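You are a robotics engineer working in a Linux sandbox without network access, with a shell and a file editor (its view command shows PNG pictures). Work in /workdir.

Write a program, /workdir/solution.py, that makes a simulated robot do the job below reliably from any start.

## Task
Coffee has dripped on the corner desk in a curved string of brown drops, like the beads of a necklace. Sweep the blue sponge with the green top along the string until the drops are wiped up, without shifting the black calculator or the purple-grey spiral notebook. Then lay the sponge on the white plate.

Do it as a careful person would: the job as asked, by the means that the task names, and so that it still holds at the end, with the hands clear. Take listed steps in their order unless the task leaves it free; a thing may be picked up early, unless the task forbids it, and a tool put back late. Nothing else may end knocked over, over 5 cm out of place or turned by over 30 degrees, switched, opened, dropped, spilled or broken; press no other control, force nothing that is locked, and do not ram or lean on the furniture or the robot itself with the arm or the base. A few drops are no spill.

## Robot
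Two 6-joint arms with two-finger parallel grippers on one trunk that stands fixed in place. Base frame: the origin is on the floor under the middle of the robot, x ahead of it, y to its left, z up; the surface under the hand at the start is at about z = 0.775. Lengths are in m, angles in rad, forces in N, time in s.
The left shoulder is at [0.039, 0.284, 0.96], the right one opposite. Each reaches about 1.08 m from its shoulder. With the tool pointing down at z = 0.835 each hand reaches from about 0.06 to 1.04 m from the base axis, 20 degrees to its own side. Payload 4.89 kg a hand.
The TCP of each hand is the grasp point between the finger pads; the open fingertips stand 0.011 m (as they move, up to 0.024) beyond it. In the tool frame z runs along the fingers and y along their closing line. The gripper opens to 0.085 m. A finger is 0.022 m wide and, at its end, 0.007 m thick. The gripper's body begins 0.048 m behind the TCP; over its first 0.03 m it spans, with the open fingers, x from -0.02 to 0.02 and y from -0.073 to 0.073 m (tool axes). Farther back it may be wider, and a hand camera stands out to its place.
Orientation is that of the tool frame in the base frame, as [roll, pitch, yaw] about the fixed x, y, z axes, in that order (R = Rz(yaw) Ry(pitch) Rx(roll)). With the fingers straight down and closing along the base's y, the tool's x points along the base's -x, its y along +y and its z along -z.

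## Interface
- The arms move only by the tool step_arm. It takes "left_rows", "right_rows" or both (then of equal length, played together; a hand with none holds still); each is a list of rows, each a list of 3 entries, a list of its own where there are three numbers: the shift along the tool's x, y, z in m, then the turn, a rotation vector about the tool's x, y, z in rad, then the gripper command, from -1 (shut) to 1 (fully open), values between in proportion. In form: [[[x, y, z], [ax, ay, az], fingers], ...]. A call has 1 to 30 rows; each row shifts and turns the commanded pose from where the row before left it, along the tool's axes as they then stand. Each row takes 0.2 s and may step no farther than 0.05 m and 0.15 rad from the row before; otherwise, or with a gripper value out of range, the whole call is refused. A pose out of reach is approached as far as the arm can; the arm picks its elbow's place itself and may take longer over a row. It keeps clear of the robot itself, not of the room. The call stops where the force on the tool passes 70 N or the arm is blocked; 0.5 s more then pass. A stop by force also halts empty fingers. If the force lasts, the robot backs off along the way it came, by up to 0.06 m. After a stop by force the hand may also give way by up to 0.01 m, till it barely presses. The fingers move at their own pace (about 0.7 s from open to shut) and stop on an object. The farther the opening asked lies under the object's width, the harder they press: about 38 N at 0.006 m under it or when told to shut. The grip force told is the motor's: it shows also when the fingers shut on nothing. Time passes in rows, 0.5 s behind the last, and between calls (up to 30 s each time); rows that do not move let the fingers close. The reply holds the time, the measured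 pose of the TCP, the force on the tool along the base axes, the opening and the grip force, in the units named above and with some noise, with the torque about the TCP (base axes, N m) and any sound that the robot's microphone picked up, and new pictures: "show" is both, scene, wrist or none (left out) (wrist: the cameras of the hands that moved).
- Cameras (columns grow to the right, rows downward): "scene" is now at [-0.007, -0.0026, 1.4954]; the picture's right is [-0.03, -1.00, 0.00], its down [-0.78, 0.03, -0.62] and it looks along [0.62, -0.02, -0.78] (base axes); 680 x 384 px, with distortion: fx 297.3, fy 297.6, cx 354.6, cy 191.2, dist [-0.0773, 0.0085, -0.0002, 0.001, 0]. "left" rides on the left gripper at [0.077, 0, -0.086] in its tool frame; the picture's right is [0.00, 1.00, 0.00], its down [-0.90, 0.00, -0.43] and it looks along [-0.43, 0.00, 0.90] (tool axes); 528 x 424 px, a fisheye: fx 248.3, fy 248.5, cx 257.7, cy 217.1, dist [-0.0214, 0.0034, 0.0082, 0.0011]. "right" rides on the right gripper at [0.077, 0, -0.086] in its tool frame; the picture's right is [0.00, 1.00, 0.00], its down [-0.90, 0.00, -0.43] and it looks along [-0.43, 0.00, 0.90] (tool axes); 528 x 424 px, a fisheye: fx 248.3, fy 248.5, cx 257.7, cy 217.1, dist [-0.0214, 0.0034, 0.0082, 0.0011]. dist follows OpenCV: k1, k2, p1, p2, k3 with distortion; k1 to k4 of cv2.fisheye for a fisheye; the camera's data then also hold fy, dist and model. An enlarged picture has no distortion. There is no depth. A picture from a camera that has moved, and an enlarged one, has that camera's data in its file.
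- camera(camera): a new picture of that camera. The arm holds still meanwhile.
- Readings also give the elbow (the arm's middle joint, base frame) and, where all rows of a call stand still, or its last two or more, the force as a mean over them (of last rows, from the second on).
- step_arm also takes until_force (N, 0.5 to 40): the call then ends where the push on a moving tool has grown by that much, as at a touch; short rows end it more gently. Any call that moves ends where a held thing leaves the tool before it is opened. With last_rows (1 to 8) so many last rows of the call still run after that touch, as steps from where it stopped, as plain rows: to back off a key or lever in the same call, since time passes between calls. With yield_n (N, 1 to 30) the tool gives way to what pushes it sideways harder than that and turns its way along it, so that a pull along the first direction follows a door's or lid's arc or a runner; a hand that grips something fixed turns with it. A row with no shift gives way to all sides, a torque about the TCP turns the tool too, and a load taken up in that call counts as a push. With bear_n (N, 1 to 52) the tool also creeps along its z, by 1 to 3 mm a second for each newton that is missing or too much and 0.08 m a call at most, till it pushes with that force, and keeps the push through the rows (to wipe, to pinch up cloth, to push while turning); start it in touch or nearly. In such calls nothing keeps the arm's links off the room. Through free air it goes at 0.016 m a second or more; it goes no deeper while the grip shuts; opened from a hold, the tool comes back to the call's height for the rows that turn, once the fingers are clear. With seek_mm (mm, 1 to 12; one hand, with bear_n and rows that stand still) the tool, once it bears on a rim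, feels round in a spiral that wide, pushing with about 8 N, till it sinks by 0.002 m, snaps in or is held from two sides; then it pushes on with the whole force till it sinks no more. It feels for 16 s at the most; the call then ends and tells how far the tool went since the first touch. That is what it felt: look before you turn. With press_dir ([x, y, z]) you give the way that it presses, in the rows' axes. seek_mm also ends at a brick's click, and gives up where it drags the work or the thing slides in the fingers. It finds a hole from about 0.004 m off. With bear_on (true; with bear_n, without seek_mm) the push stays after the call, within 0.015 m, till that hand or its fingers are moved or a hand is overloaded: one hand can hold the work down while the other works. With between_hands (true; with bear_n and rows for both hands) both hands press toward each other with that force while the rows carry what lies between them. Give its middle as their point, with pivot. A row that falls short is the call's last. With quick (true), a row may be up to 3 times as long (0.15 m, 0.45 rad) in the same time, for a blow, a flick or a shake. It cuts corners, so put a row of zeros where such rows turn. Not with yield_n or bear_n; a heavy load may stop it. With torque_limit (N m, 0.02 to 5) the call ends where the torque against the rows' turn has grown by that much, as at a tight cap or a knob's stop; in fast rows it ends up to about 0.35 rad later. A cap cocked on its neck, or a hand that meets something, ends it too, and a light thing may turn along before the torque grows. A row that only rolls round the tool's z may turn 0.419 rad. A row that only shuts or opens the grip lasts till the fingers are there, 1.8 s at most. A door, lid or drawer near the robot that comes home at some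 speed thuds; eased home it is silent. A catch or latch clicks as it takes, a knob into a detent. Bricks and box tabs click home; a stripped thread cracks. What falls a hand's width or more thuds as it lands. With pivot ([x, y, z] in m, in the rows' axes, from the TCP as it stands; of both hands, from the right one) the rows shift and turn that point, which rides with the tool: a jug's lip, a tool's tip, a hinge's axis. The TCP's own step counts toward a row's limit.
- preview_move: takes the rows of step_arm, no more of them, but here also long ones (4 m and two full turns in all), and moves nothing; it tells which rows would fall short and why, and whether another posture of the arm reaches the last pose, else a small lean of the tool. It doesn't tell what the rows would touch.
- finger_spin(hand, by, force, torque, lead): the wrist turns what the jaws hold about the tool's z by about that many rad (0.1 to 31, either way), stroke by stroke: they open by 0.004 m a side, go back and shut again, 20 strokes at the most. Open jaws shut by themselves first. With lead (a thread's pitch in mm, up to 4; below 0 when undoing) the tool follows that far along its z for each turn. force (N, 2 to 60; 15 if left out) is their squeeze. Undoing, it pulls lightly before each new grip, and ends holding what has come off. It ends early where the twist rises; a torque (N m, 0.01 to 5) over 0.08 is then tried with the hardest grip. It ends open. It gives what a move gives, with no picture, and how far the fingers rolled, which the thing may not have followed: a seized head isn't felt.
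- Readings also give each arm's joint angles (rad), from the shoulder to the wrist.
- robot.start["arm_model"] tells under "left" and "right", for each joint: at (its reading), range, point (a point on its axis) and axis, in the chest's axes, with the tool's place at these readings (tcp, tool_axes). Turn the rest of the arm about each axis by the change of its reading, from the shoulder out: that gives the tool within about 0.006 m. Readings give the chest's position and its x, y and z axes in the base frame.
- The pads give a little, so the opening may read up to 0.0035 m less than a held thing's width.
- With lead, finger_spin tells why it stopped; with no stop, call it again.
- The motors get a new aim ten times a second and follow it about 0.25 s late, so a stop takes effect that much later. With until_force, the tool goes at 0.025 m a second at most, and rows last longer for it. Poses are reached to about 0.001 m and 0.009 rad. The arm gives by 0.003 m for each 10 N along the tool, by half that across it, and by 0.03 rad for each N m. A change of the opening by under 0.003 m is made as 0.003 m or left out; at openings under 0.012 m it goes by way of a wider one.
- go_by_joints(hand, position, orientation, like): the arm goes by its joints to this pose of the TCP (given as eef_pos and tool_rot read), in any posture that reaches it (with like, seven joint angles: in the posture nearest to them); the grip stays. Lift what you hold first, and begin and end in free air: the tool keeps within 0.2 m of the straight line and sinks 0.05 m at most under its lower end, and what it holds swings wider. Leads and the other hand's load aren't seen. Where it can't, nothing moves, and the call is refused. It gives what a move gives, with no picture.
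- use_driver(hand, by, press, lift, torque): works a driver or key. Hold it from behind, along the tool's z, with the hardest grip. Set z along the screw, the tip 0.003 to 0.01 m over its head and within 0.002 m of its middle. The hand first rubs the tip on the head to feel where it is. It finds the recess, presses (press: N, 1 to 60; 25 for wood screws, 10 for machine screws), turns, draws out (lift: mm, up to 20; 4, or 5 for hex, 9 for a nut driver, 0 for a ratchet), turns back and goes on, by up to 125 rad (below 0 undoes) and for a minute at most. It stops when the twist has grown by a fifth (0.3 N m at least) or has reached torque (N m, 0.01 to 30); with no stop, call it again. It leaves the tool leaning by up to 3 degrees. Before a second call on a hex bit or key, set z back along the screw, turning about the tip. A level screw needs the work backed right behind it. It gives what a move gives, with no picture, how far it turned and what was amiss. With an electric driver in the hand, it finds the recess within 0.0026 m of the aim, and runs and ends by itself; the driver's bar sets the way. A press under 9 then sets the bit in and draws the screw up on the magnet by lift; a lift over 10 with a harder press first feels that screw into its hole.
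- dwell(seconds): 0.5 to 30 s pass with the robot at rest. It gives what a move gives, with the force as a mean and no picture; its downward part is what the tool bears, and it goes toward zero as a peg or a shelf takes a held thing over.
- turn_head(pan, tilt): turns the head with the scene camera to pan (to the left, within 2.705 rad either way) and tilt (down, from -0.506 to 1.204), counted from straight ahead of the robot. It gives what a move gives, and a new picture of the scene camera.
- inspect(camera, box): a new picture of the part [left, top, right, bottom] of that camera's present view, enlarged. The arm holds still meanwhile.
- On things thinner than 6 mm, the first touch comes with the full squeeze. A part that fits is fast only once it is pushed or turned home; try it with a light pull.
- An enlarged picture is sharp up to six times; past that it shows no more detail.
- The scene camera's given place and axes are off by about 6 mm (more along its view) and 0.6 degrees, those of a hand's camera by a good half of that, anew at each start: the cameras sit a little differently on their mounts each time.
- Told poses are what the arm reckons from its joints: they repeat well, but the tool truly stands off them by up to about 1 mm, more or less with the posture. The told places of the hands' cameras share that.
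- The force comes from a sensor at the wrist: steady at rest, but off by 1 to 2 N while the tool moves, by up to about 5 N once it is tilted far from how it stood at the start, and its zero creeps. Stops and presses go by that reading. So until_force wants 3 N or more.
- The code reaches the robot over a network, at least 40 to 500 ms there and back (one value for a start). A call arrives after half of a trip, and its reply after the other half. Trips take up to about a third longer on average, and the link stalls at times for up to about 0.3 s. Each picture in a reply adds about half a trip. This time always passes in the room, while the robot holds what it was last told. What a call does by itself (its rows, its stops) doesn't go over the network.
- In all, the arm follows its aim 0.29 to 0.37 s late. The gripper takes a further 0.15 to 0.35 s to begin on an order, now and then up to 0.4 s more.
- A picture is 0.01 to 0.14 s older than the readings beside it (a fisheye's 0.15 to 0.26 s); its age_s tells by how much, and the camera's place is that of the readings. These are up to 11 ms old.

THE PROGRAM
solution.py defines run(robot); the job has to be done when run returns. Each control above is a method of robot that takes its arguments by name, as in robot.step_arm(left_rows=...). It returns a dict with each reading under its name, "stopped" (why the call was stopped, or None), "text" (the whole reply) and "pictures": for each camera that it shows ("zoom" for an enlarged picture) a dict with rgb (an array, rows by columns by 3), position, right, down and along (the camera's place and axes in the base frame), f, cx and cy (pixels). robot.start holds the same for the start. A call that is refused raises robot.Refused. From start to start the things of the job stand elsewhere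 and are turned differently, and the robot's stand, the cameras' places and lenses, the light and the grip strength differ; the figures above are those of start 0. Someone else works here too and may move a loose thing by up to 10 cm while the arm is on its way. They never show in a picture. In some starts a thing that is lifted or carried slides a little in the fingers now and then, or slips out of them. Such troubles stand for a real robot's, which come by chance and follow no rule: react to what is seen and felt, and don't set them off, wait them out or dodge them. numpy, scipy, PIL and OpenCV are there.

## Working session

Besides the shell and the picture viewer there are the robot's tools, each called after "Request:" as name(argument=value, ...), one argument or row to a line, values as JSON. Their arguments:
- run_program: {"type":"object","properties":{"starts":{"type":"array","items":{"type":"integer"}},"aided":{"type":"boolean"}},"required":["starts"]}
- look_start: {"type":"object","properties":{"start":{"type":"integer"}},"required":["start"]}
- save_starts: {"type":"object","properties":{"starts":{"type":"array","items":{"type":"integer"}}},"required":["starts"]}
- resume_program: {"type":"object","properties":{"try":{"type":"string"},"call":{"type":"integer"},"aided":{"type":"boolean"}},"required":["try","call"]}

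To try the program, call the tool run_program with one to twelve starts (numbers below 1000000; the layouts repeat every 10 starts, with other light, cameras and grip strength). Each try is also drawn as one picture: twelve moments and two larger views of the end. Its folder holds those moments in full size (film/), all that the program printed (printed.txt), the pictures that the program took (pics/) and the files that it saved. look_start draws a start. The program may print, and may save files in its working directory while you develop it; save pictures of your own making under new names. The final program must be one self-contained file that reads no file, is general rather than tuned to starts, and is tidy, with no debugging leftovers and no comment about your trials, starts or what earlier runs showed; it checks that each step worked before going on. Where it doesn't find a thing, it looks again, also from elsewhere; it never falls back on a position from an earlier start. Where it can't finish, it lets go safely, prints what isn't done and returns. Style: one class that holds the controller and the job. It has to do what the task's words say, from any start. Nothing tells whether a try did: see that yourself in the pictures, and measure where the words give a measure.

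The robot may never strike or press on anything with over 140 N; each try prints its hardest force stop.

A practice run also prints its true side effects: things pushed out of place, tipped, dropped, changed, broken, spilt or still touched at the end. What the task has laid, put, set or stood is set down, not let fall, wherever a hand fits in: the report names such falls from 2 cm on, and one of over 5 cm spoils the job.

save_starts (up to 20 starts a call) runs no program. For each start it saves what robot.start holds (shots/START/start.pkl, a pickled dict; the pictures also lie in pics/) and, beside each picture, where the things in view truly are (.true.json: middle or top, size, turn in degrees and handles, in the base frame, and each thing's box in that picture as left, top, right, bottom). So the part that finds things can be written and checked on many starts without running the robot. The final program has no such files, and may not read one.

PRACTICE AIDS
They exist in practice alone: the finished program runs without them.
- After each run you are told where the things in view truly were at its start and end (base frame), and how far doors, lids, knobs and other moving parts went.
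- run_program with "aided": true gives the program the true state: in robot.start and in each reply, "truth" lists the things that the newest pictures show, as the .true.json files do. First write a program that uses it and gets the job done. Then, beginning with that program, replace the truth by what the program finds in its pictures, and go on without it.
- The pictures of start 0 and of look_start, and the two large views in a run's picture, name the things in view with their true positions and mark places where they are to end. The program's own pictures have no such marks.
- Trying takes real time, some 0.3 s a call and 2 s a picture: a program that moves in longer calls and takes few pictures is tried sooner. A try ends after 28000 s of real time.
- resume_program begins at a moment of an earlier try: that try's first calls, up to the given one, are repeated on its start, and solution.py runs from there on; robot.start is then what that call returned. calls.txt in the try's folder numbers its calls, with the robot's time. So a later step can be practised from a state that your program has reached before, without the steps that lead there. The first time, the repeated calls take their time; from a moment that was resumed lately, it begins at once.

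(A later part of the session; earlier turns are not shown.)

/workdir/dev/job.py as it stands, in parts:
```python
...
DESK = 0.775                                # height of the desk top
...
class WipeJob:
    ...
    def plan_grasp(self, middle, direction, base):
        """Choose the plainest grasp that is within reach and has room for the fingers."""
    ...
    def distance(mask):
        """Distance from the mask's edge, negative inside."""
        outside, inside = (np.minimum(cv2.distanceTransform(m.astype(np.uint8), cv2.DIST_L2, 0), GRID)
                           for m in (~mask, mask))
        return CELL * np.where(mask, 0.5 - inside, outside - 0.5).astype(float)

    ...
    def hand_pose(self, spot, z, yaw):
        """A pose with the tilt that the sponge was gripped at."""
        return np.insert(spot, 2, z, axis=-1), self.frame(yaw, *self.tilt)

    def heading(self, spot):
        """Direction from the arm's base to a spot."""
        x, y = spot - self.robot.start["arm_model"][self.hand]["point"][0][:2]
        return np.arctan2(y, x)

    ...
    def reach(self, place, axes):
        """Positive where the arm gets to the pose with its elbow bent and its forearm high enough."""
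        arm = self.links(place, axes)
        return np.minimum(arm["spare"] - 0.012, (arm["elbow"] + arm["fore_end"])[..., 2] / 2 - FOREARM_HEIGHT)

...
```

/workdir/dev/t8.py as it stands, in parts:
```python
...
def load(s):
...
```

View /tmp/a.png

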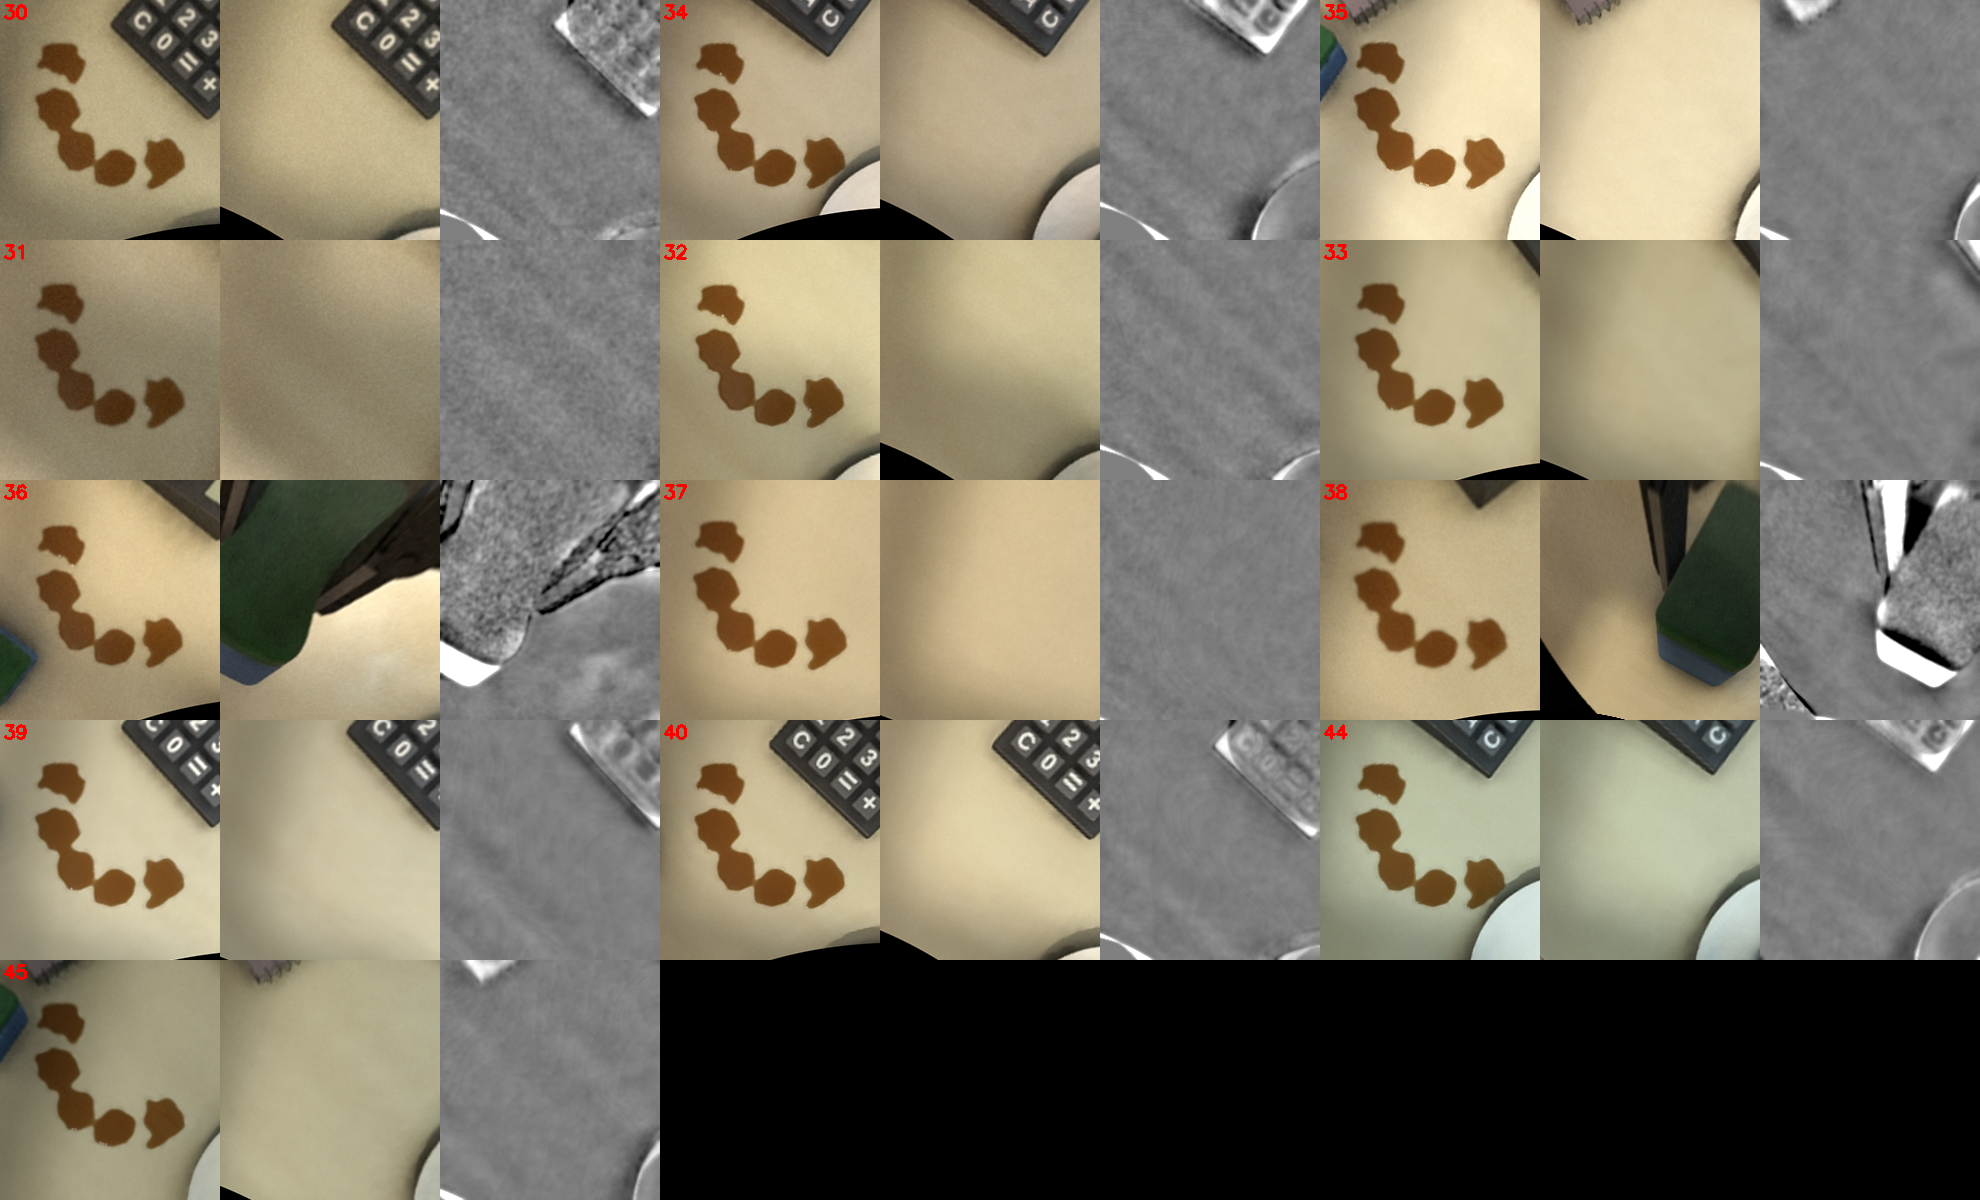

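Request:
run_program(
  starts=[36,38,1001,52372,77713,310044,640205,905516,4827,123458,88889,250000],
)

```text
start 36: the program ran to its end; ended at 92 s after 56 calls; force stops 0; side effects: none; picture: runs/007_start36/film.png
truly, at the start (base frame, m): sponge middle [0.765, 0.195, 0.791]; side plate middle [0.613, -0.076, 0.785], turned -167.0 degrees; calculator middle [0.987, -0.015, 0.793], turned 141.0 degrees; spiral notebook middle [1.129, 0.189, 0.781], turned -91.0 degrees; small frame middle [0.881, -0.271, 0.842], turned -150.0 degrees; card holder middle [0.859, -0.364, 0.8], turned -150.0 degrees; blind slat eight middle [0.856, -0.541, 1.003], turned to 50.0 degrees (shut 0.0, open 68.0); blind slat nine middle [0.856, -0.541, 1.046], turned to 50.0 degrees (shut 0.0, open 68.0); blind slat seven middle [0.856, -0.541, 0.96], turned to 50.0 degrees (shut 0.0, open 68.0); blind slat ten middle [0.856, -0.541, 1.09], turned to 50.0 degrees (shut 0.0, open 68.0); blind slat six middle [0.856, -0.541, 0.916], turned to 50.0 degrees (shut 0.0, open 68.0); blind slat eleven middle [0.856, -0.541, 1.133], turned to 50.0 degrees (shut 0.0, open 68.0); blind slat five middle [0.856, -0.541, 0.873], turned to 50.0 degrees (shut 0.0, open 68.0); blind slat twelve middle [0.856, -0.541, 1.176], turned to 50.0 degrees (shut 0.0, open 68.0); calculator eight key middle [0.988, -0.037, 0.803], slid to -0.0 (shut 0.0, open 0.003); calculator seven key middle [1.01, -0.056, 0.803], slid to -0.0 (shut 0.0, open 0.003)
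truly, at the end (base frame, m): sponge middle [0.617, -0.073, 0.797]; side plate middle [0.613, -0.076, 0.785], turned -167.0 degrees; calculator middle [0.987, -0.015, 0.793], turned 141.0 degrees; spiral notebook middle [1.129, 0.189, 0.781], turned -91.0 degrees
truly, parts that move: blind slat eight turns from 0 (shut) to 68 (open) degrees: 50 at the start, 50 to 50 on the way, 50 at the end; blind slat nine turns from 0 (shut) to 68 (open) degrees: 50 at the start, 50 to 50 on the way, 50 at the end; blind slat seven turns from 0 (shut) to 68 (open) degrees: 50 at the start, 50 to 50 on the way, 50 at the end; blind slat ten turns from 0 (shut) to 68 (open) degrees: 50 at the start, 50 to 50 on the way, 50 at the end; blind slat six turns from 0 (shut) to 68 (open) degrees: 50 at the start, 50 to 50 on the way, 50 at the end; blind slat eleven turns from 0 (shut) to 68 (open) degrees: 50 at the start, 50 to 50 on the way, 50 at the end; blind slat five turns from 0 (shut) to 68 (open) degrees: 50 at the start, 50 to 50 on the way, 50 at the end; blind slat twelve turns from 0 (shut) to 68 (open) degrees: 50 at the start, 50 to 50 on the way, 50 at the end
Done: the drops are wiped up and the sponge lies on the plate.
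rounds 1 t 92.4

start 38: the program ran to its end; ended at 88 s after 57 calls; force stops 0; side effects: none; picture: runs/007_start38/film.png
truly, at the start (base frame, m): sponge middle [0.904, 0.145, 0.791]; side plate middle [0.662, -0.226, 0.785], turned -58.0 degrees; calculator middle [1.053, -0.083, 0.793], turned 128.0 degrees; spiral notebook middle [1.138, 0.105, 0.781], turned 51.0 degrees; small frame middle [0.916, -0.377, 0.842], turned -150.0 degrees
truly, at the end (base frame, m): sponge middle [0.662, -0.228, 0.797]; side plate middle [0.662, -0.226, 0.785], turned -58.0 degrees; calculator middle [1.053, -0.083, 0.793], turned 128.0 degrees; spiral notebook middle [1.138, 0.105, 0.781], turned 51.0 degrees
truly, parts that move: calculator divide key slides from 0 (shut) to 3 (open) mm: -0 at the start, -0 to -0 on the way, -0 at the end; calculator nine key slides from 0 (shut) to 3 (open) mm: -0 at the start, -0 to -0 on the way, -0 at the end; calculator times key slides from 0 (shut) to 3 (open) mm: -0 at the start, -0 to -0 on the way, -0 at the end; calculator six key slides from 0 (shut) to 3 (open) mm: -0 at the start, -0 to -0 on the way, -0 at the end; calculator eight key slides from 0 (shut) to 3 (open) mm: -0 at the start, -0 to -0 on the way, -0 at the end; calculator minus key slides from 0 (shut) to 3 (open) mm: -0 at the start, -0 to -0 on the way, -0 at the end; calculator five key slides from 0 (shut) to 3 (open) mm: -0 at the start, -0 to -0 on the way, -0 at the end; calculator three key slides from 0 (shut) to 3 (open) mm: -0 at the start, -0 to -0 on the way, -0 at the end
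Done: the drops are wiped up and the sponge lies on the plate.
rounds 1 t 87.6

start 1001: the program ran to its end; ended at 98 s after 56 calls; force stops 0; side effects: none; picture: runs/007_start1001/film.png
truly, at the start (base frame, m): sponge middle [0.878, 0.262, 0.791]; side plate middle [0.624, -0.153, 0.785], turned 7.0 degrees; calculator middle [0.942, -0.109, 0.793], turned 40.0 degrees; spiral notebook middle [1.001, 0.127, 0.781], turned -21.0 degrees; small frame middle [0.81, -0.271, 0.842], turned -150.0 degrees; card holder middle [0.788, -0.364, 0.8], turned -150.0 degrees; calculator seven key middle [0.898, -0.124, 0.803], slid to -0.0 (shut 0.0, open 0.003); calculator four key middle [0.917, -0.146, 0.799], slid to -0.0 (shut 0.0, open 0.003); calculator eight key middle [0.92, -0.106, 0.803], slid to -0.0 (shut 0.0, open 0.003); right pedestal top drawer middle [0.71, -0.006, 0.619], slid to 0.0 (shut 0.0, open 0.332); calculator five key middle [0.939, -0.127, 0.799], slid to -0.0 (shut 0.0, open 0.003); calculator one key middle [0.935, -0.168, 0.795], slid to -0.0 (shut 0.0, open 0.003); calculator nine key middle [0.942, -0.087, 0.803], slid to -0.0 (shut 0.0, open 0.003)
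truly, at the end (base frame, m): sponge middle [0.626, -0.151, 0.797]; side plate middle [0.624, -0.153, 0.785], turned 7.0 degrees; calculator middle [0.942, -0.109, 0.793], turned 40.0 degrees; spiral notebook middle [1.001, 0.127, 0.781], turned -21.0 degrees; blind slat eleven middle [0.785, -0.541, 1.133], turned to 50.0 degrees (shut 0.0, open 68.0); blind slat ten middle [0.785, -0.541, 1.09], turned to 50.0 degrees (shut 0.0, open 68.0); blind slat twelve middle [0.785, -0.541, 1.176], turned to 50.0 degrees (shut 0.0, open 68.0); blind slat nine middle [0.785, -0.541, 1.046], turned to 50.0 degrees (shut 0.0, open 68.0); blind slat thirteen middle [0.785, -0.541, 1.219], turned to 50.0 degrees (shut 0.0, open 68.0); blind slat eight middle [0.785, -0.541, 1.003], turned to 50.0 degrees (shut 0.0, open 68.0); blind slat fourteen middle [0.785, -0.541, 1.263], turned to 50.0 degrees (shut 0.0, open 68.0); blind slat seven middle [0.785, -0.541, 0.96], turned to 50.0 degrees (shut 0.0, open 68.0); blind slat fifteen middle [0.785, -0.541, 1.306], turned to 50.0 degrees (shut 0.0, open 68.0); blind slat six middle [0.785, -0.541, 0.916], turned to 50.0 degrees (shut 0.0, open 68.0)
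truly, parts that move: calculator seven key slides from 0 (shut) to 3 (open) mm: -0 at the start, -0 to -0 on the way, -0 at the end; calculator four key slides from 0 (shut) to 3 (open) mm: -0 at the start, -0 to -0 on the way, -0 at the end; calculator eight key slides from 0 (shut) to 3 (open) mm: -0 at the start, -0 to -0 on the way, -0 at the end; right pedestal top drawer slides from 0 (shut) to 332 (open) mm: 0 at the start, 0 to 0 on the way, 0 at the end; calculator five key slides from 0 (shut) to 3 (open) mm: -0 at the start, -0 to -0 on the way, -0 at the end; calculator one key slides from 0 (shut) to 3 (open) mm: -0 at the start, -0 to -0 on the way, -0 at the end; calculator nine key slides from 0 (shut) to 3 (open) mm: -0 at the start, -0 to -0 on the way, -0 at the end; blind slat eleven turns from 0 (shut) to 68 (open) degrees: 50 at the start, 50 to 50 on the way, 50 at the end
Done: the drops are wiped up and the sponge lies on the plate.
rounds 1 t 97.7

start 52372: the program ran to its end; ended at 107 s after 56 calls; force stops 0; side effects: none; picture: runs/007_start52372/film.png
truly, at the start (base frame, m): sponge middle [0.919, 0.223, 0.791]; side plate middle [0.599, -0.098, 0.785], turned 149.0 degrees; calculator middle [1.024, -0.085, 0.793], turned -128.0 degrees; spiral notebook middle [1.085, 0.124, 0.781], turned -147.0 degrees; small frame middle [0.845, -0.306, 0.842], turned -150.0 degrees; card holder middle [0.824, -0.4, 0.8], turned -150.0 degrees; blind slat nine middle [0.821, -0.577, 1.046], turned to 50.0 degrees (shut 0.0, open 68.0); blind slat ten middle [0.821, -0.577, 1.09], turned to 50.0 degrees (shut 0.0, open 68.0); blind slat eight middle [0.821, -0.577, 1.003], turned to 50.0 degrees (shut 0.0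, open 68.0)
truly, at the end (base frame, m): sponge middle [0.602, -0.095, 0.797]; side plate middle [0.599, -0.098, 0.785], turned 149.0 degrees; calculator middle [1.024, -0.085, 0.793], turned -128.0 degrees; spiral notebook middle [1.085, 0.124, 0.781], turned -147.0 degrees; blind slat eleven middle [0.821, -0.577, 1.133], turned to 50.0 degrees (shut 0.0, open 68.0); blind slat ten middle [0.821, -0.577, 1.09], turned to 50.0 degrees (shut 0.0, open 68.0); blind slat twelve middle [0.821, -0.577, 1.176], turned to 50.0 degrees (shut 0.0, open 68.0); blind slat nine middle [0.821, -0.577, 1.046], turned to 50.0 degrees (shut 0.0, open 68.0)
truly, parts that move: blind slat nine turns from 0 (shut) to 68 (open) degrees: 50 at the start, 50 to 50 on the way, 50 at the end; blind slat ten turns from 0 (shut) to 68 (open) degrees: 50 at the start, 50 to 50 on the way, 50 at the end; blind slat eight turns from 0 (shut) to 68 (open) degrees: 50 at the start, 50 to 50 on the way, 50 at the end; blind slat eleven turns from 0 (shut) to 68 (open) degrees: 50 at the start, 50 to 50 on the way, 50 at the end; blind slat twelve turns from 0 (shut) to 68 (open) degrees: 50 at the start, 50 to 50 on the way, 50 at the end; calculator plus key slides from 0 (shut) to 3 (open) mm: -0 at the start, -0 to -0 on the way, -0 at the end; calculator equals key slides from 0 (shut) to 3 (open) mm: -0 at the start, -0 to -0 on the way, -0 at the end; calculator zero key slides from 0 (shut) to 3 (open) mm: -0 at the start, -0 to -0 on the way, -0 at the end
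Done: the drops are wiped up and the sponge lies on the plate.
rounds 1 t 107.0

start 77713: the program ran to its end; ended at 108 s after 56 calls; force stops 0; side effects: none; picture: runs/007_start77713/film.png
truly, at the start (base frame, m): sponge middle [0.877, 0.228, 0.791]; side plate middle [0.737, -0.184, 0.785], turned 83.0 degrees; calculator middle [1.016, -0.103, 0.793], turned -52.0 degrees; spiral notebook middle [1.165, 0.154, 0.781], turned 111.0 degrees; blind slat nine middle [0.891, -0.577, 1.046], turned to 50.0 degrees (shut 0.0, open 68.0); blind slat ten middle [0.891, -0.577, 1.09], turned to 50.0 degrees (shut 0.0, open 68.0); small frame middle [0.916, -0.306, 0.842], turned -150.0 degrees; blind slat eight middle [0.891, -0.577, 1.003], turned to 50.0 degrees (shut 0.0, open 68.0); blind slat eleven middle [0.891, -0.577, 1.133], turned to 50.0 degrees (shut 0.0, open 68.0); blind slat seven middle [0.891, -0.577, 0.96], turned to 50.0 degrees (shut 0.0, open 68.0); blind slat twelve middle [0.891, -0.577, 1.176], turned to 50.0 degrees (shut 0.0, open 68.0); card holder middle [0.894, -0.4, 0.8], turned -150.0 degrees; blind slat six middle [0.891, -0.577, 0.916], turned to 50.0 degrees (shut 0.0, open 68.0); blind slat five middle [0.891, -0.577, 0.873], turned to 50.0 degrees (shut 0.0, open 68.0); lower window middle [0.939, -0.625, 1.017], slid to -0.0 (shut 0.0, open 0.55); blind slat four middle [0.891, -0.577, 0.83], turned to 50.0 degrees (shut 0.0, open 68.0)
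truly, at the end (base frame, m): sponge middle [0.74, -0.182, 0.797]; side plate middle [0.737, -0.184, 0.785], turned 83.0 degrees; calculator middle [1.016, -0.103, 0.793], turned -52.0 degrees; spiral notebook middle [1.165, 0.154, 0.781], turned 111.0 degrees
truly, parts that move: blind slat nine turns from 0 (shut) to 68 (open) degrees: 50 at the start, 50 to 50 on the way, 50 at the end; blind slat ten turns from 0 (shut) to 68 (open) degrees: 50 at the start, 50 to 50 on the way, 50 at the end; blind slat eight turns from 0 (shut) to 68 (open) degrees: 50 at the start, 50 to 50 on the way, 50 at the end; blind slat eleven turns from 0 (shut) to 68 (open) degrees: 50 at the start, 50 to 50 on the way, 50 at the end; blind slat seven turns from 0 (shut) to 68 (open) degrees: 50 at the start, 50 to 50 on the way, 50 at the end; blind slat twelve turns from 0 (shut) to 68 (open) degrees: 50 at the start, 50 to 50 on the way, 50 at the end; blind slat six turns from 0 (shut) to 68 (open) degrees: 50 at the start, 50 to 50 on the way, 50 at the end; blind slat five turns from 0 (shut) to 68 (open) degrees: 50 at the start, 50 to 50 on the way, 50 at the end
Done: the drops are wiped up and the sponge lies on the plate.
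rounds 1 t 107.5

start 310044: the program ran to its end; ended at 105 s after 60 calls; force stops 0; side effects: none; picture: runs/007_start310044/film.png
truly, at the start (base frame, m): sponge middle [0.853, 0.175, 0.791]; side plate middle [0.684, -0.138, 0.785], turned -118.0 degrees; calculator middle [0.988, -0.03, 0.793], turned -37.0 degrees; spiral notebook middle [1.137, 0.11, 0.781], turned -119.0 degrees; small frame middle [0.881, -0.342, 0.842], turned -150.0 degrees; card holder middle [0.859, -0.435, 0.8], turned -150.0 degrees; calculator clear key middle [0.911, -0.06, 0.791], slid to -0.0 (shut 0.0, open 0.003)
truly, at the end (base frame, m): sponge middle [0.684, -0.138, 0.797]; side plate middle [0.684, -0.138, 0.785], turned -118.0 degrees; calculator middle [0.988, -0.03, 0.793], turned -37.0 degrees; spiral notebook middle [1.137, 0.11, 0.781], turned -119.0 degrees
truly, parts that move: calculator clear key slides from 0 (shut) to 3 (open) mm: -0 at the start, -0 to -0 on the way, -0 at the end; calculator four key slides from 0 (shut) to 3 (open) mm: -0 at the start, -0 to -0 on the way, -0 at the end; calculator one key slides from 0 (shut) to 3 (open) mm: -0 at the start, -0 to -0 on the way, -0 at the end; calculator seven key slides from 0 (shut) to 3 (open) mm: -0 at the start, -0 to -0 on the way, -0 at the end; calculator five key slides from 0 (shut) to 3 (open) mm: -0 at the start, -0 to -0 on the way, -0 at the end; calculator two key slides from 0 (shut) to 3 (open) mm: -0 at the start, -0 to -0 on the way, -0 at the end; calculator eight key slides from 0 (shut) to 3 (open) mm: -0 at the start, -0 to -0 on the way, -0 at the end; calculator zero key slides from 0 (shut) to 3 (open) mm: -0 at the start, -0 to -0 on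 the way, -0 at the end
Done: the drops are wiped up and the sponge lies on the plate.
rounds 1 t 104.6

start 640205: the program ran to its end; ended at 122 s after 60 calls; force stops 0; side effects: none; picture: runs/007_start640205/film.png
truly, at the start (base frame, m): sponge middle [0.95, 0.133, 0.791]; side plate middle [0.762, -0.176, 0.785], turned -152.0 degrees; calculator middle [1.064, -0.194, 0.793], turned -135.0 degrees; spiral notebook middle [1.104, 0.026, 0.781], turned -145.0 degrees; small frame middle [0.952, -0.342, 0.842], turned -150.0 degrees; card holder middle [0.93, -0.435, 0.8], turned -150.0 degrees; blind slat eight middle [0.927, -0.612, 1.003], turned to 50.0 degrees (shut 0.0, open 68.0); blind slat nine middle [0.927, -0.612, 1.046], turned to 50.0 degrees (shut 0.0, open 68.0); blind slat seven middle [0.927, -0.612, 0.96], turned to 50.0 degrees (shut 0.0, open 68.0); blind slat ten middle [0.927, -0.612, 1.09], turned to 50.0 degrees (shut 0.0, open 68.0); blind slat six middle [0.927, -0.612, 0.916], turned to 50.0 degrees (shut 0.0, open 68.0); blind slat eleven middle [0.927, -0.612, 1.133], turned to 50.0 degrees (shut 0.0, open 68.0); blind slat five middle [0.927, -0.612, 0.873], turned to 50.0 degrees (shut 0.0, open 68.0); blind slat twelve middle [0.927, -0.612, 1.176], turned to 50.0 degrees (shut 0.0, open 68.0)
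truly, at the end (base frame, m): sponge middle [0.765, -0.174, 0.797]; side plate middle [0.762, -0.176, 0.785], turned -152.0 degrees; calculator middle [1.064, -0.194, 0.793], turned -135.0 degrees; spiral notebook middle [1.104, 0.026, 0.781], turned -145.0 degrees
truly, parts that move: blind slat eight turns from 0 (shut) to 68 (open) degrees: 50 at the start, 50 to 50 on the way, 50 at the end; blind slat nine turns from 0 (shut) to 68 (open) degrees: 50 at the start, 50 to 50 on the way, 50 at the end; blind slat seven turns from 0 (shut) to 68 (open) degrees: 50 at the start, 50 to 50 on the way, 50 at the end; blind slat ten turns from 0 (shut) to 68 (open) degrees: 50 at the start, 50 to 50 on the way, 50 at the end; blind slat six turns from 0 (shut) to 68 (open) degrees: 50 at the start, 50 to 50 on the way, 50 at the end; blind slat eleven turns from 0 (shut) to 68 (open) degrees: 50 at the start, 50 to 50 on the way, 50 at the end; blind slat five turns from 0 (shut) to 68 (open) degrees: 50 at the start, 50 to 50 on the way, 50 at the end; blind slat twelve turns from 0 (shut) to 68 (open) degrees: 50 at the start, 50 to 50 on the way, 50 at the end
Done: the drops are wiped up and the sponge lies on the plate.
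rounds 1 t 122.3

start 905516: the program ran to its end; ended at 109 s after 57 calls; force stops 0; side effects: none; picture: runs/007_start905516/film.png
truly, at the start (base frame, m): sponge middle [0.765, 0.195, 0.791]; side plate middle [0.613, -0.076, 0.785], turned -167.0 degrees; calculator middle [0.987, -0.015, 0.793], turned 141.0 degrees; spiral notebook middle [1.129, 0.189, 0.781], turned -91.0 degrees; small frame middle [0.881, -0.271, 0.842], turned -150.0 degrees; card holder middle [0.859, -0.364, 0.8], turned -150.0 degrees; calculator divide key middle [0.943, -0.001, 0.803], slid to -0.0 (shut 0.0, open 0.003); calculator nine key middle [0.965, -0.019, 0.803], slid to -0.0 (shut 0.0, open 0.003); calculator times key middle [0.961, 0.021, 0.799], slid to -0.0 (shut 0.0, open 0.003); right pedestal top drawer middle [0.781, -0.006, 0.619], slid to 0.0 (shut 0.0, open 0.332); calculator eight key middle [0.988, -0.037, 0.803], slid to -0.0 (shut 0.0, open 0.003); calculator six key middle [0.983, 0.003, 0.799], slid to -0.0 (shut 0.0, open 0.003)
truly, at the end (base frame, m): sponge middle [0.611, -0.074, 0.797]; side plate middle [0.613, -0.076, 0.785], turned -167.0 degrees; calculator middle [0.987, -0.015, 0.793], turned 141.0 degrees; spiral notebook middle [1.129, 0.189, 0.781], turned -91.0 degrees
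truly, parts that move: calculator divide key slides from 0 (shut) to 3 (open) mm: -0 at the start, -0 to -0 on the way, -0 at the end; calculator nine key slides from 0 (shut) to 3 (open) mm: -0 at the start, -0 to -0 on the way, -0 at the end; calculator times key slides from 0 (shut) to 3 (open) mm: -0 at the start, -0 to -0 on the way, -0 at the end; right pedestal top drawer slides from 0 (shut) to 332 (open) mm: 0 at the start, 0 to 0 on the way, 0 at the end; calculator eight key slides from 0 (shut) to 3 (open) mm: -0 at the start, -0 to -0 on the way, -0 at the end; calculator six key slides from 0 (shut) to 3 (open) mm: -0 at the start, -0 to -0 on the way, -0 at the end; calculator minus key slides from 0 (shut) to 3 (open) mm: -0 at the start, -0 to -0 on the way, -0 at the end; calculator plus key slides from 0 (shut) to 3 (open) mm: -0 at the start, -0 to -0 on the way, -0 at the end
Done: the drops are wiped up and the sponge lies on the plate.
rounds 1 t 108.7

start 4827: the program ran to its end; ended at 96 s after 56 calls; force stops 0; side effects: none; picture: runs/007_start4827/film.png
truly, at the start (base frame, m): sponge middle [0.94, 0.207, 0.791]; side plate middle [0.721, -0.194, 0.785], turned 16.0 degrees; calculator middle [1.095, -0.112, 0.793], turned 171.0 degrees; spiral notebook middle [1.191, 0.162, 0.781], turned 47.0 degrees; small frame middle [0.916, -0.306, 0.842], turned -150.0 degrees; card holder middle [0.895, -0.399, 0.8], turned -150.0 degrees; blind slat eight middle [0.891, -0.576, 1.003], turned to 50.0 degrees (shut 0.0, open 68.0); blind slat nine middle [0.891, -0.576, 1.046], turned to 50.0 degrees (shut 0.0, open 68.0); blind slat seven middle [0.891, -0.576, 0.96], turned to 50.0 degrees (shut 0.0, open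 68.0); blind slat ten middle [0.891, -0.576, 1.09], turned to 50.0 degrees (shut 0.0, open 68.0); blind slat six middle [0.891, -0.576, 0.916], turned to 50.0 degrees (shut 0.0, open 68.0); blind slat eleven middle [0.891, -0.576, 1.133], turned to 50.0 degrees (shut 0.0, open 68.0); blind slat five middle [0.891, -0.576, 0.873], turned to 50.0 degrees (shut 0.0, open 68.0); blind slat twelve middle [0.891, -0.576, 1.176], turned to 50.0 degrees (shut 0.0, open 68.0); blind slat four middle [0.891, -0.576, 0.83], turned to 50.0 degrees (shut 0.0, open 68.0); blind slat thirteen middle [0.891, -0.576, 1.219], turned to 50.0 degrees (shut 0.0, open 68.0)
truly, at the end (base frame, m): sponge middle [0.722, -0.196, 0.797]; side plate middle [0.721, -0.194, 0.785], turned 16.0 degrees; calculator middle [1.095, -0.112, 0.793], turned 171.0 degrees; spiral notebook middle [1.191, 0.162, 0.781], turned 47.0 degrees
truly, parts that move: blind slat eight turns from 0 (shut) to 68 (open) degrees: 50 at the start, 50 to 50 on the way, 50 at the end; blind slat nine turns from 0 (shut) to 68 (open) degrees: 50 at the start, 50 to 50 on the way, 50 at the end; blind slat seven turns from 0 (shut) to 68 (open) degrees: 50 at the start, 50 to 50 on the way, 50 at the end; blind slat ten turns from 0 (shut) to 68 (open) degrees: 50 at the start, 50 to 50 on the way, 50 at the end; blind slat six turns from 0 (shut) to 68 (open) degrees: 50 at the start, 50 to 50 on the way, 50 at the end; blind slat eleven turns from 0 (shut) to 68 (open) degrees: 50 at the start, 50 to 50 on the way, 50 at the end; blind slat five turns from 0 (shut) to 68 (open) degrees: 50 at the start, 50 to 50 on the way, 50 at the end; blind slat twelve turns from 0 (shut) to 68 (open) degrees: 50 at the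 start, 50 to 50 on the way, 50 at the end
Done: the drops are wiped up and the sponge lies on the plate.
rounds 1 t 95.7

start 123458: the program ran to its end; ended at 87 s after 56 calls; force stops 0; side effects: none; picture: runs/007_start123458/film.png
truly, at the start (base frame, m): sponge middle [0.904, 0.145, 0.791]; side plate middle [0.662, -0.226, 0.785], turned -58.0 degrees; calculator middle [1.053, -0.083, 0.793], turned 128.0 degrees; spiral notebook middle [1.138, 0.105, 0.781], turned 51.0 degrees; small frame middle [0.916, -0.377, 0.842], turned -150.0 degrees
truly, at the end (base frame, m): sponge middle [0.663, -0.226, 0.797]; side plate middle [0.662, -0.226, 0.785], turned -58.0 degrees; calculator middle [1.053, -0.083, 0.793], turned 128.0 degrees; spiral notebook middle [1.138, 0.105, 0.781], turned 51.0 degrees
truly, parts that move: calculator divide key slides from 0 (shut) to 3 (open) mm: -0 at the start, -0 to -0 on the way, -0 at the end; calculator nine key slides from 0 (shut) to 3 (open) mm: -0 at the start, -0 to -0 on the way, -0 at the end; calculator times key slides from 0 (shut) to 3 (open) mm: -0 at the start, -0 to -0 on the way, -0 at the end; calculator six key slides from 0 (shut) to 3 (open) mm: -0 at the start, -0 to -0 on the way, -0 at the end; calculator eight key slides from 0 (shut) to 3 (open) mm: -0 at the start, -0 to -0 on the way, -0 at the end; calculator minus key slides from 0 (shut) to 3 (open) mm: -0 at the start, -0 to -0 on the way, -0 at the end; calculator five key slides from 0 (shut) to 3 (open) mm: -0 at the start, -0 to -0 on the way, -0 at the end; calculator three key slides from 0 (shut) to 3 (open) mm: -0 at the start, -0 to -0 on the way, -0 at the end
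Done: the drops are wiped up and the sponge lies on the plate.
rounds 1 t 87.0

start 88889: the program ran to its end; ended at 99 s after 56 calls; force stops 0; side effects: none; picture: runs/007_start88889/film.png
truly, at the start (base frame, m): sponge middle [0.886, 0.202, 0.791]; side plate middle [0.711, -0.207, 0.785], turned 42.0 degrees; calculator middle [0.977, -0.088, 0.793], turned -137.0 degrees; spiral notebook middle [1.101, 0.084, 0.781], turned 0.0 degrees; small frame middle [0.916, -0.306, 0.842], turned -150.0 degrees; card holder middle [0.894, -0.4, 0.8], turned -150.0 degrees; blind slat nine middle [0.891, -0.577, 1.046], turned to 50.0 degrees (shut 0.0, open 68.0); blind slat eight middle [0.891, -0.577, 1.003], turned to 50.0 degrees (shut 0.0, open 68.0); blind slat ten middle [0.891, -0.577, 1.09], turned to 50.0 degrees (shut 0.0, open 68.0); blind slat seven middle [0.891, -0.577, 0.96], turned to 50.0 degrees (shut 0.0, open 68.0)
truly, at the end (base frame, m): sponge middle [0.714, -0.206, 0.797]; side plate middle [0.711, -0.207, 0.785], turned 42.0 degrees; calculator middle [0.977, -0.088, 0.793], turned -137.0 degrees; spiral notebook middle [1.101, 0.084, 0.781], turned 0.0 degrees
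truly, parts that move: blind slat nine turns from 0 (shut) to 68 (open) degrees: 50 at the start, 50 to 50 on the way, 50 at the end; blind slat eight turns from 0 (shut) to 68 (open) degrees: 50 at the start, 50 to 50 on the way, 50 at the end; blind slat ten turns from 0 (shut) to 68 (open) degrees: 50 at the start, 50 to 50 on the way, 50 at the end; blind slat seven turns from 0 (shut) to 68 (open) degrees: 50 at the start, 50 to 50 on the way, 50 at the end; calculator zero key slides from 0 (shut) to 3 (open) mm: -0 at the start, -0 to -0 on the way, -0 at the end; calculator equals key slides from 0 (shut) to 3 (open) mm: -0 at the start, -0 to -0 on the way, -0 at the end; calculator clear key slides from 0 (shut) to 3 (open) mm: -0 at the start, -0 to -0 on the way, -0 at the end; calculator plus key slides from 0 (shut) to 3 (open) mm: -0 at the start, -0 to -0 on the way, -0 at the end
Done: the drops are wiped up and the sponge lies on the plate.
rounds 1 t 98.9

start 250000: the program ran to its end; ended at 89 s after 56 calls; force stops 0; side effects: none; picture: runs/007_start250000/film.png
truly, at the start (base frame, m): sponge middle [0.822, 0.16, 0.791]; side plate middle [0.617, -0.109, 0.785], turned -110.0 degrees; calculator middle [0.93, -0.112, 0.793], turned -134.0 degrees; spiral notebook middle [1.071, 0.074, 0.781], turned -95.0 degrees; small frame middle [0.881, -0.342, 0.842], turned -150.0 degrees; card holder middle [0.859, -0.435, 0.8], turned -150.0 degrees; blind slat eight middle [0.856, -0.612, 1.003], turned to 50.0 degrees (shut 0.0, open 68.0); blind slat nine middle [0.856, -0.612, 1.046], turned to 50.0 degrees (shut 0.0, open 68.0); blind slat seven middle [0.856, -0.612, 0.96], turned to 50.0 degrees (shut 0.0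, open 68.0); blind slat ten middle [0.856, -0.612, 1.09], turned to 50.0 degrees (shut 0.0, open 68.0); blind slat six middle [0.856, -0.612, 0.916], turned to 50.0 degrees (shut 0.0, open 68.0); calculator minus key middle [0.87, -0.116, 0.795], slid to -0.0 (shut 0.0, open 0.003); calculator times key middle [0.891, -0.135, 0.799], slid to -0.0 (shut 0.0, open 0.003); calculator plus key middle [0.85, -0.096, 0.791], slid to -0.0 (shut 0.0, open 0.003); calculator divide key middle [0.912, -0.155, 0.803], slid to -0.0 (shut 0.0, open 0.003); blind slat eleven middle [0.856, -0.612, 1.133], turned to 50.0 degrees (shut 0.0, open 68.0)
truly, at the end (base frame, m): sponge middle [0.62, -0.108, 0.797]; side plate middle [0.617, -0.109, 0.785], turned -110.0 degrees; calculator middle [0.93, -0.112, 0.793], turned -134.0 degrees; spiral notebook middle [1.071, 0.074, 0.781], turned -95.0 degrees
truly, parts that move: blind slat eight turns from 0 (shut) to 68 (open) degrees: 50 at the start, 50 to 50 on the way, 50 at the end; blind slat nine turns from 0 (shut) to 68 (open) degrees: 50 at the start, 50 to 50 on the way, 50 at the end; blind slat seven turns from 0 (shut) to 68 (open) degrees: 50 at the start, 50 to 50 on the way, 50 at the end; blind slat ten turns from 0 (shut) to 68 (open) degrees: 50 at the start, 50 to 50 on the way, 50 at the end; blind slat six turns from 0 (shut) to 68 (open) degrees: 50 at the start, 50 to 50 on the way, 50 at the end; calculator minus key slides from 0 (shut) to 3 (open) mm: -0 at the start, -0 to -0 on the way, -0 at the end; calculator times key slides from 0 (shut) to 3 (open) mm: -0 at the start, -0 to -0 on the way, -0 at the end; calculator plus key slides from 0 (shut) to 3 (open) mm: -0 at the start, -0 to -0 on the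 way, -0 at the end
Done: the drops are wiped up and the sponge lies on the plate.
rounds 1 t 89.4
```

```bash
cd /workdir/dev; python rep.py 007; cp ../solution.py sol_007.py; cp job.py job_007.py; cat > stat.py <<'E'
import glob,sys,re,numpy as np
for run in sorted(r for a in sys.argv[1:] for r in glob.glob(f'../runs/{a}*')):
    L=open(run+'/log.txt').read().splitlines()
    g=np.array([eval(re.search(r'gauge (\[.*?\])',l).group(1)) for l in L if 'gauge [' in l])
    gf=[float(l.split()[-2]) for l in L if 'gauge [' in l][1:]
    sp=np.array([eval(l[l.index('[',2):]) for l in L if 'sponge left [' in l])
    pl=[eval(l[l.rindex('['):]) for l in L if ' plan ' in l]
    print(run.split('start')[1].rjust(7),'held range mm',np.round(1000*np.ptp(g[:,:2],axis=0),1),'twist',np.round([g[:,2].min(),g[:,2].max()],2),'grip',min(gf),max(gf),'plans',len(pl),'gaps',np.round(1000*np.min(pl,0)),'None',sum('None' in l and 'move' not in l for l in L))
E
mv stat.py st.py; python st.py 007
```

```text
   1001 held range mm [2.2 0.8] twist [-0.02  0.06] grip 5.3 8.2 plans 1 gaps [34. 43.] None 0
 123458 held range mm [3.9 1.7] twist [-0.02  0.05] grip 5.3 8.1 plans 1 gaps [31. 57.] None 0
 250000 held range mm [2.9 2. ] twist [-0.05  0.05] grip 5.2 7.4 plans 1 gaps [19.  7.] None 0
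 310044 held range mm [3.  1.3] twist [-0.05  0.04] grip 5.3 7.3 plans 1 gaps [19.  0.] None 0
     36 held range mm [2.5 1.5] twist [-0.06  0.02] grip 5.1 7.7 plans 1 gaps [38. 34.] None 0
     38 held range mm [2.9 1.7] twist [-0.02  0.05] grip 4.9 7.7 plans 1 gaps [34. 56.] None 1
   4827 held range mm [3.7 1.6] twist [-0.06  0.02] grip 5.7 8.0 plans 1 gaps [98. 54.] None 0
  52372 held range mm [1.9 1. ] twist [-0.03  0.04] grip 5.7 7.9 plans 1 gaps [93. 11.] None 0
 640205 held range mm [3.2 2.4] twist [-0.05  0.02] grip 4.6 7.4 plans 1 gaps [11.  7.] None 0
  77713 held range mm [2.4 1.1] twist [-0.05  0.03] grip 6.0 8.3 plans 1 gaps [68. 37.] None 0
  88889 held range mm [2.8 1.3] twist [-0.04  0.02] grip 5.7 7.3 plans 1 gaps [20. 69.] None 0
 905516 held range mm [2.4 1.9] twist [-0.05  0.02] grip 5.9 8.0 plans 1 gaps [39. 35.] None 1
```

View /tmp/a.png

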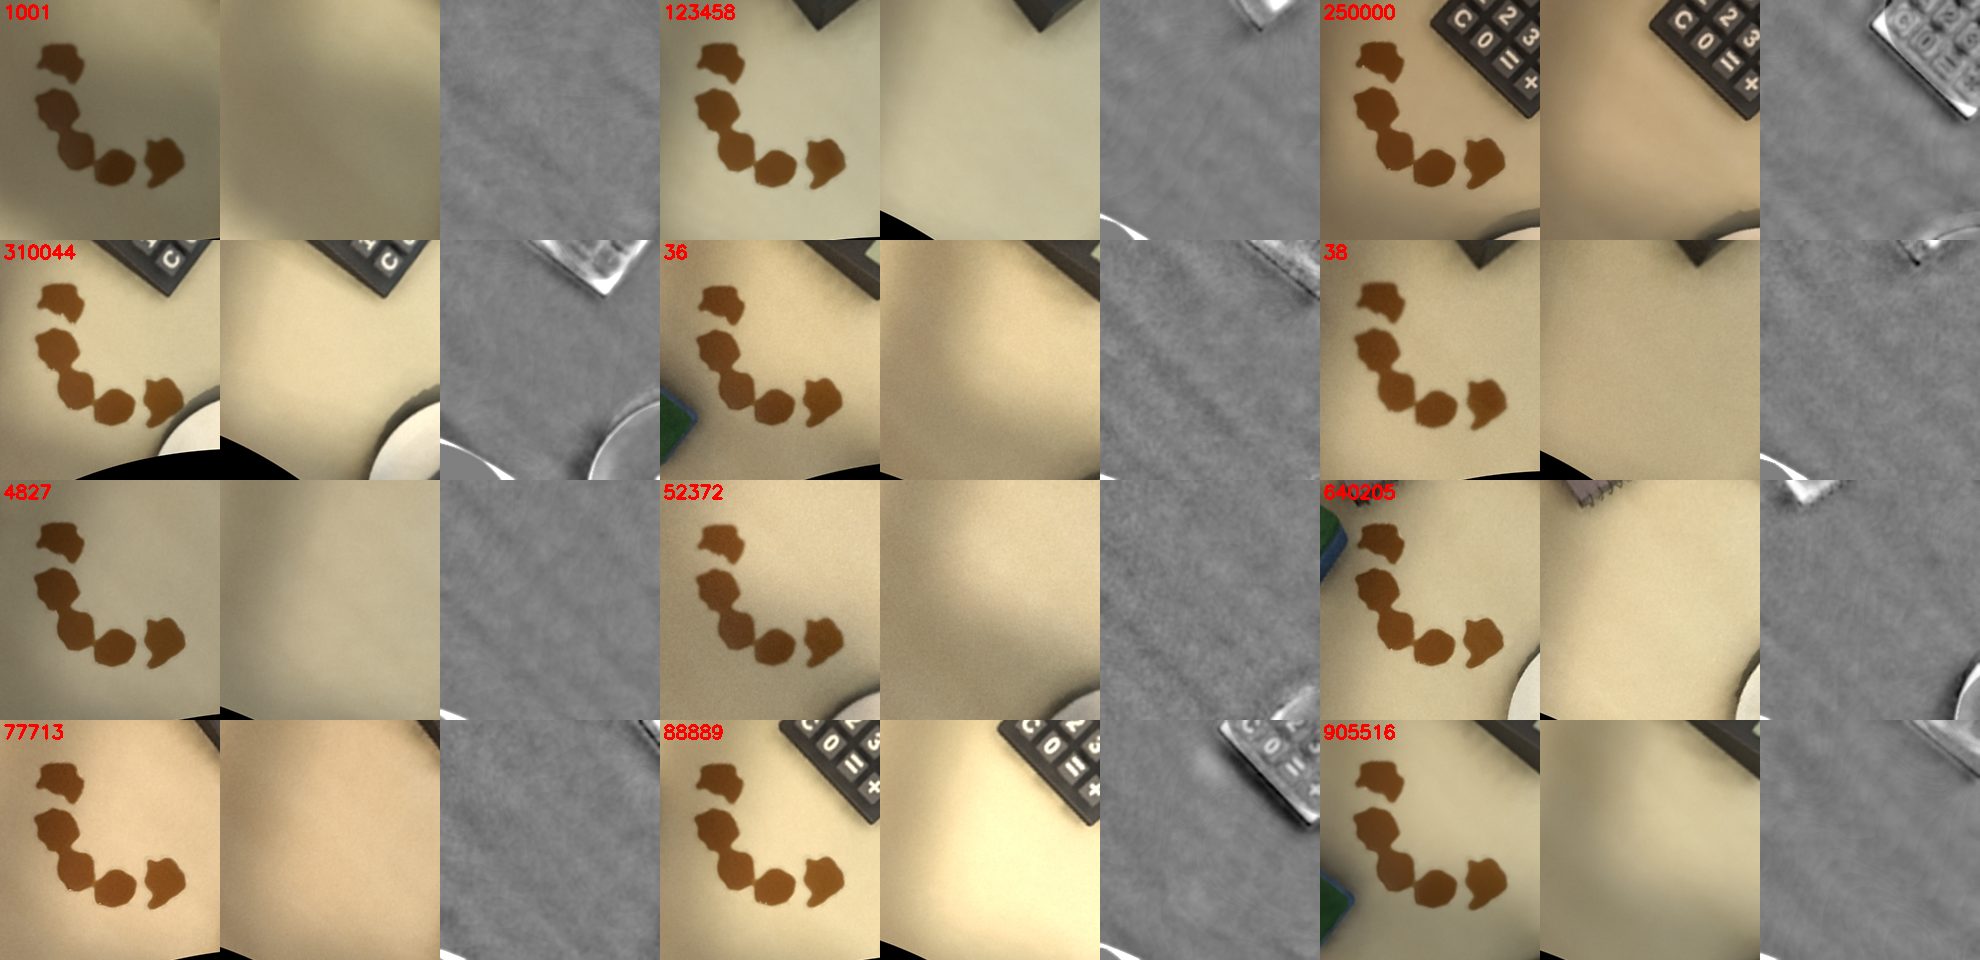

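```bash
cd /workdir/dev; grep -h None ../runs/007_start38/log.txt ../runs/007_start905516/log.txt | grep -v move; cat > t13.py <<'E'
from t8 import *
j,D,dev=load(20);j.room=j.distance(np.zeros_like(j.blocked))
for y in (0.1,0.2,0.3):
  print('y',y,' (rows x; columns yaw -90..75 step 15; entry lean/cant/twist)')
  for x in (0.92,0.95,0.98,1.01,1.04,1.08):
    row=[]
    for a in np.radians(np.arange(-90,90,15)):
        try:
            j.plan_grasp(np.array([x,y]),a,DESK);tw=(j.yaw-a+np.pi/2)%np.pi-np.pi/2
            row.append(f'{j.tilt[0]*10:.0f}/{abs(j.tilt[1])*100:02.0f}/{abs(tw)*100:02.0f}')
        except Unfinished: row.append('   -   ')
    print(' ',x,*row)
for lean in (0.3,0.4,0.5):
    for cant in (0,-0.22,0.22):
        j.tilt=(lean,cant);out=[]
        for dy in (0,0.5,-0.5):
            xs=np.arange(0.85,1.2,0.005);ok=[j.reach(*j.hand_pose(np.array([x,0.02]),DESK+0.037,j.heading(np.array([x,0.02]))+dy))>0 for x in xs];out.append(round(xs[ok].max(),3) if any(ok) else None)
        print(lean,cant,*out)
E
python t13.py
```

```text
[83] sponge left None
[102] sponge left None
y 0.1  (rows x; columns yaw -90..75 step 15; entry lean/cant/twist)
  0.92 3/00/00 3/00/00 3/00/00 3/00/00 3/00/00 3/00/00 3/00/00 3/00/00 3/00/00 3/00/00 3/08/00 3/08/00
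  0.95 3/08/00 3/00/00 3/00/00 3/00/00 3/00/00 3/00/00 3/00/00 3/00/00 3/00/00 3/08/00 3/15/00 3/15/00
  0.98 3/22/00 4/08/00 4/00/00 4/00/00 3/00/00 3/00/00 3/00/00 4/00/00 5/00/00 4/15/00 3/22/15 4/22/15
  1.01 5/22/15 5/22/00 5/00/00 5/00/00 5/00/00 4/00/00 5/00/00 5/00/00 4/22/00 4/22/15    -       -   
  1.04    -       -       -       -       -       -       -       -       -       -       -       -   
  1.08    -       -       -       -       -       -       -       -       -       -       -       -   
y 0.2  (rows x; columns yaw -90..75 step 15; entry lean/cant/twist)
  0.92 3/00/00 3/00/00 3/00/00 3/00/00 3/00/00 3/00/00 3/00/00 3/00/00 3/00/00 3/00/00 3/00/00 3/00/00
  0.95 4/00/00 3/00/00 3/00/00 3/00/00 3/00/00 3/00/00 3/00/00 3/00/00 3/00/00 3/00/00 3/00/00 3/08/00
  0.98 3/15/00 4/00/00 3/00/00 3/00/00 3/00/00 3/00/00 3/00/00 3/00/00 3/00/00 4/00/00 4/08/00 3/22/00
  1.01 4/22/00 5/08/00 5/00/00 4/00/00 3/00/00 3/00/00 3/00/00 4/00/00 4/00/00 5/08/00 3/22/00 3/22/27
  1.04    -    5/22/00 5/15/00 5/00/00 5/00/00 5/00/00 5/00/00 5/00/00 4/22/00 4/22/15    -       -   
  1.08    -       -       -       -       -       -       -       -       -       -       -       -   
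y 0.3  (rows x; columns yaw -90..75 step 15; entry lean/cant/twist)
  0.92 3/00/00 3/00/00 3/00/00 3/00/00 3/00/00 3/00/00 3/00/00 3/00/00 3/00/00 3/00/00 3/00/00 3/00/00
  0.95 3/00/00 3/00/00 3/00/00 3/00/00 3/00/00 3/00/00 3/00/00 3/00/00 3/00/00 3/00/00 3/00/00 3/00/00
  0.98 3/08/00 3/00/00 3/00/00 3/00/00 3/00/00 3/00/00 3/00/00 3/00/00 3/00/00 3/00/00 3/00/00 3/08/00
  1.01 3/22/00 4/08/00 4/00/00 3/00/00 3/00/00 3/00/00 3/00/00 3/00/00 3/00/00 4/00/00 4/08/00 3/22/00
  1.04 4/22/27 4/22/00 5/08/00 5/00/00 4/00/00 4/00/00 4/00/00 4/00/00 5/00/00 4/15/00 4/22/00 4/22/27
  1.08    -       -       -       -       -       -       -       -       -       -       -       -   
0.3 0 0.95 0.945 0.945
0.3 -0.22 0.95 0.97 0.915
0.3 0.22 0.95 0.915 0.965
0.4 0 0.975 0.96 0.965
0.4 -0.22 0.975 0.98 0.94
0.4 0.22 0.97 0.935 0.98
0.5 0 0.985 0.97 0.975
0.5 -0.22 0.98 0.98 0.96
0.5 0.22 0.975 0.945 0.985
```

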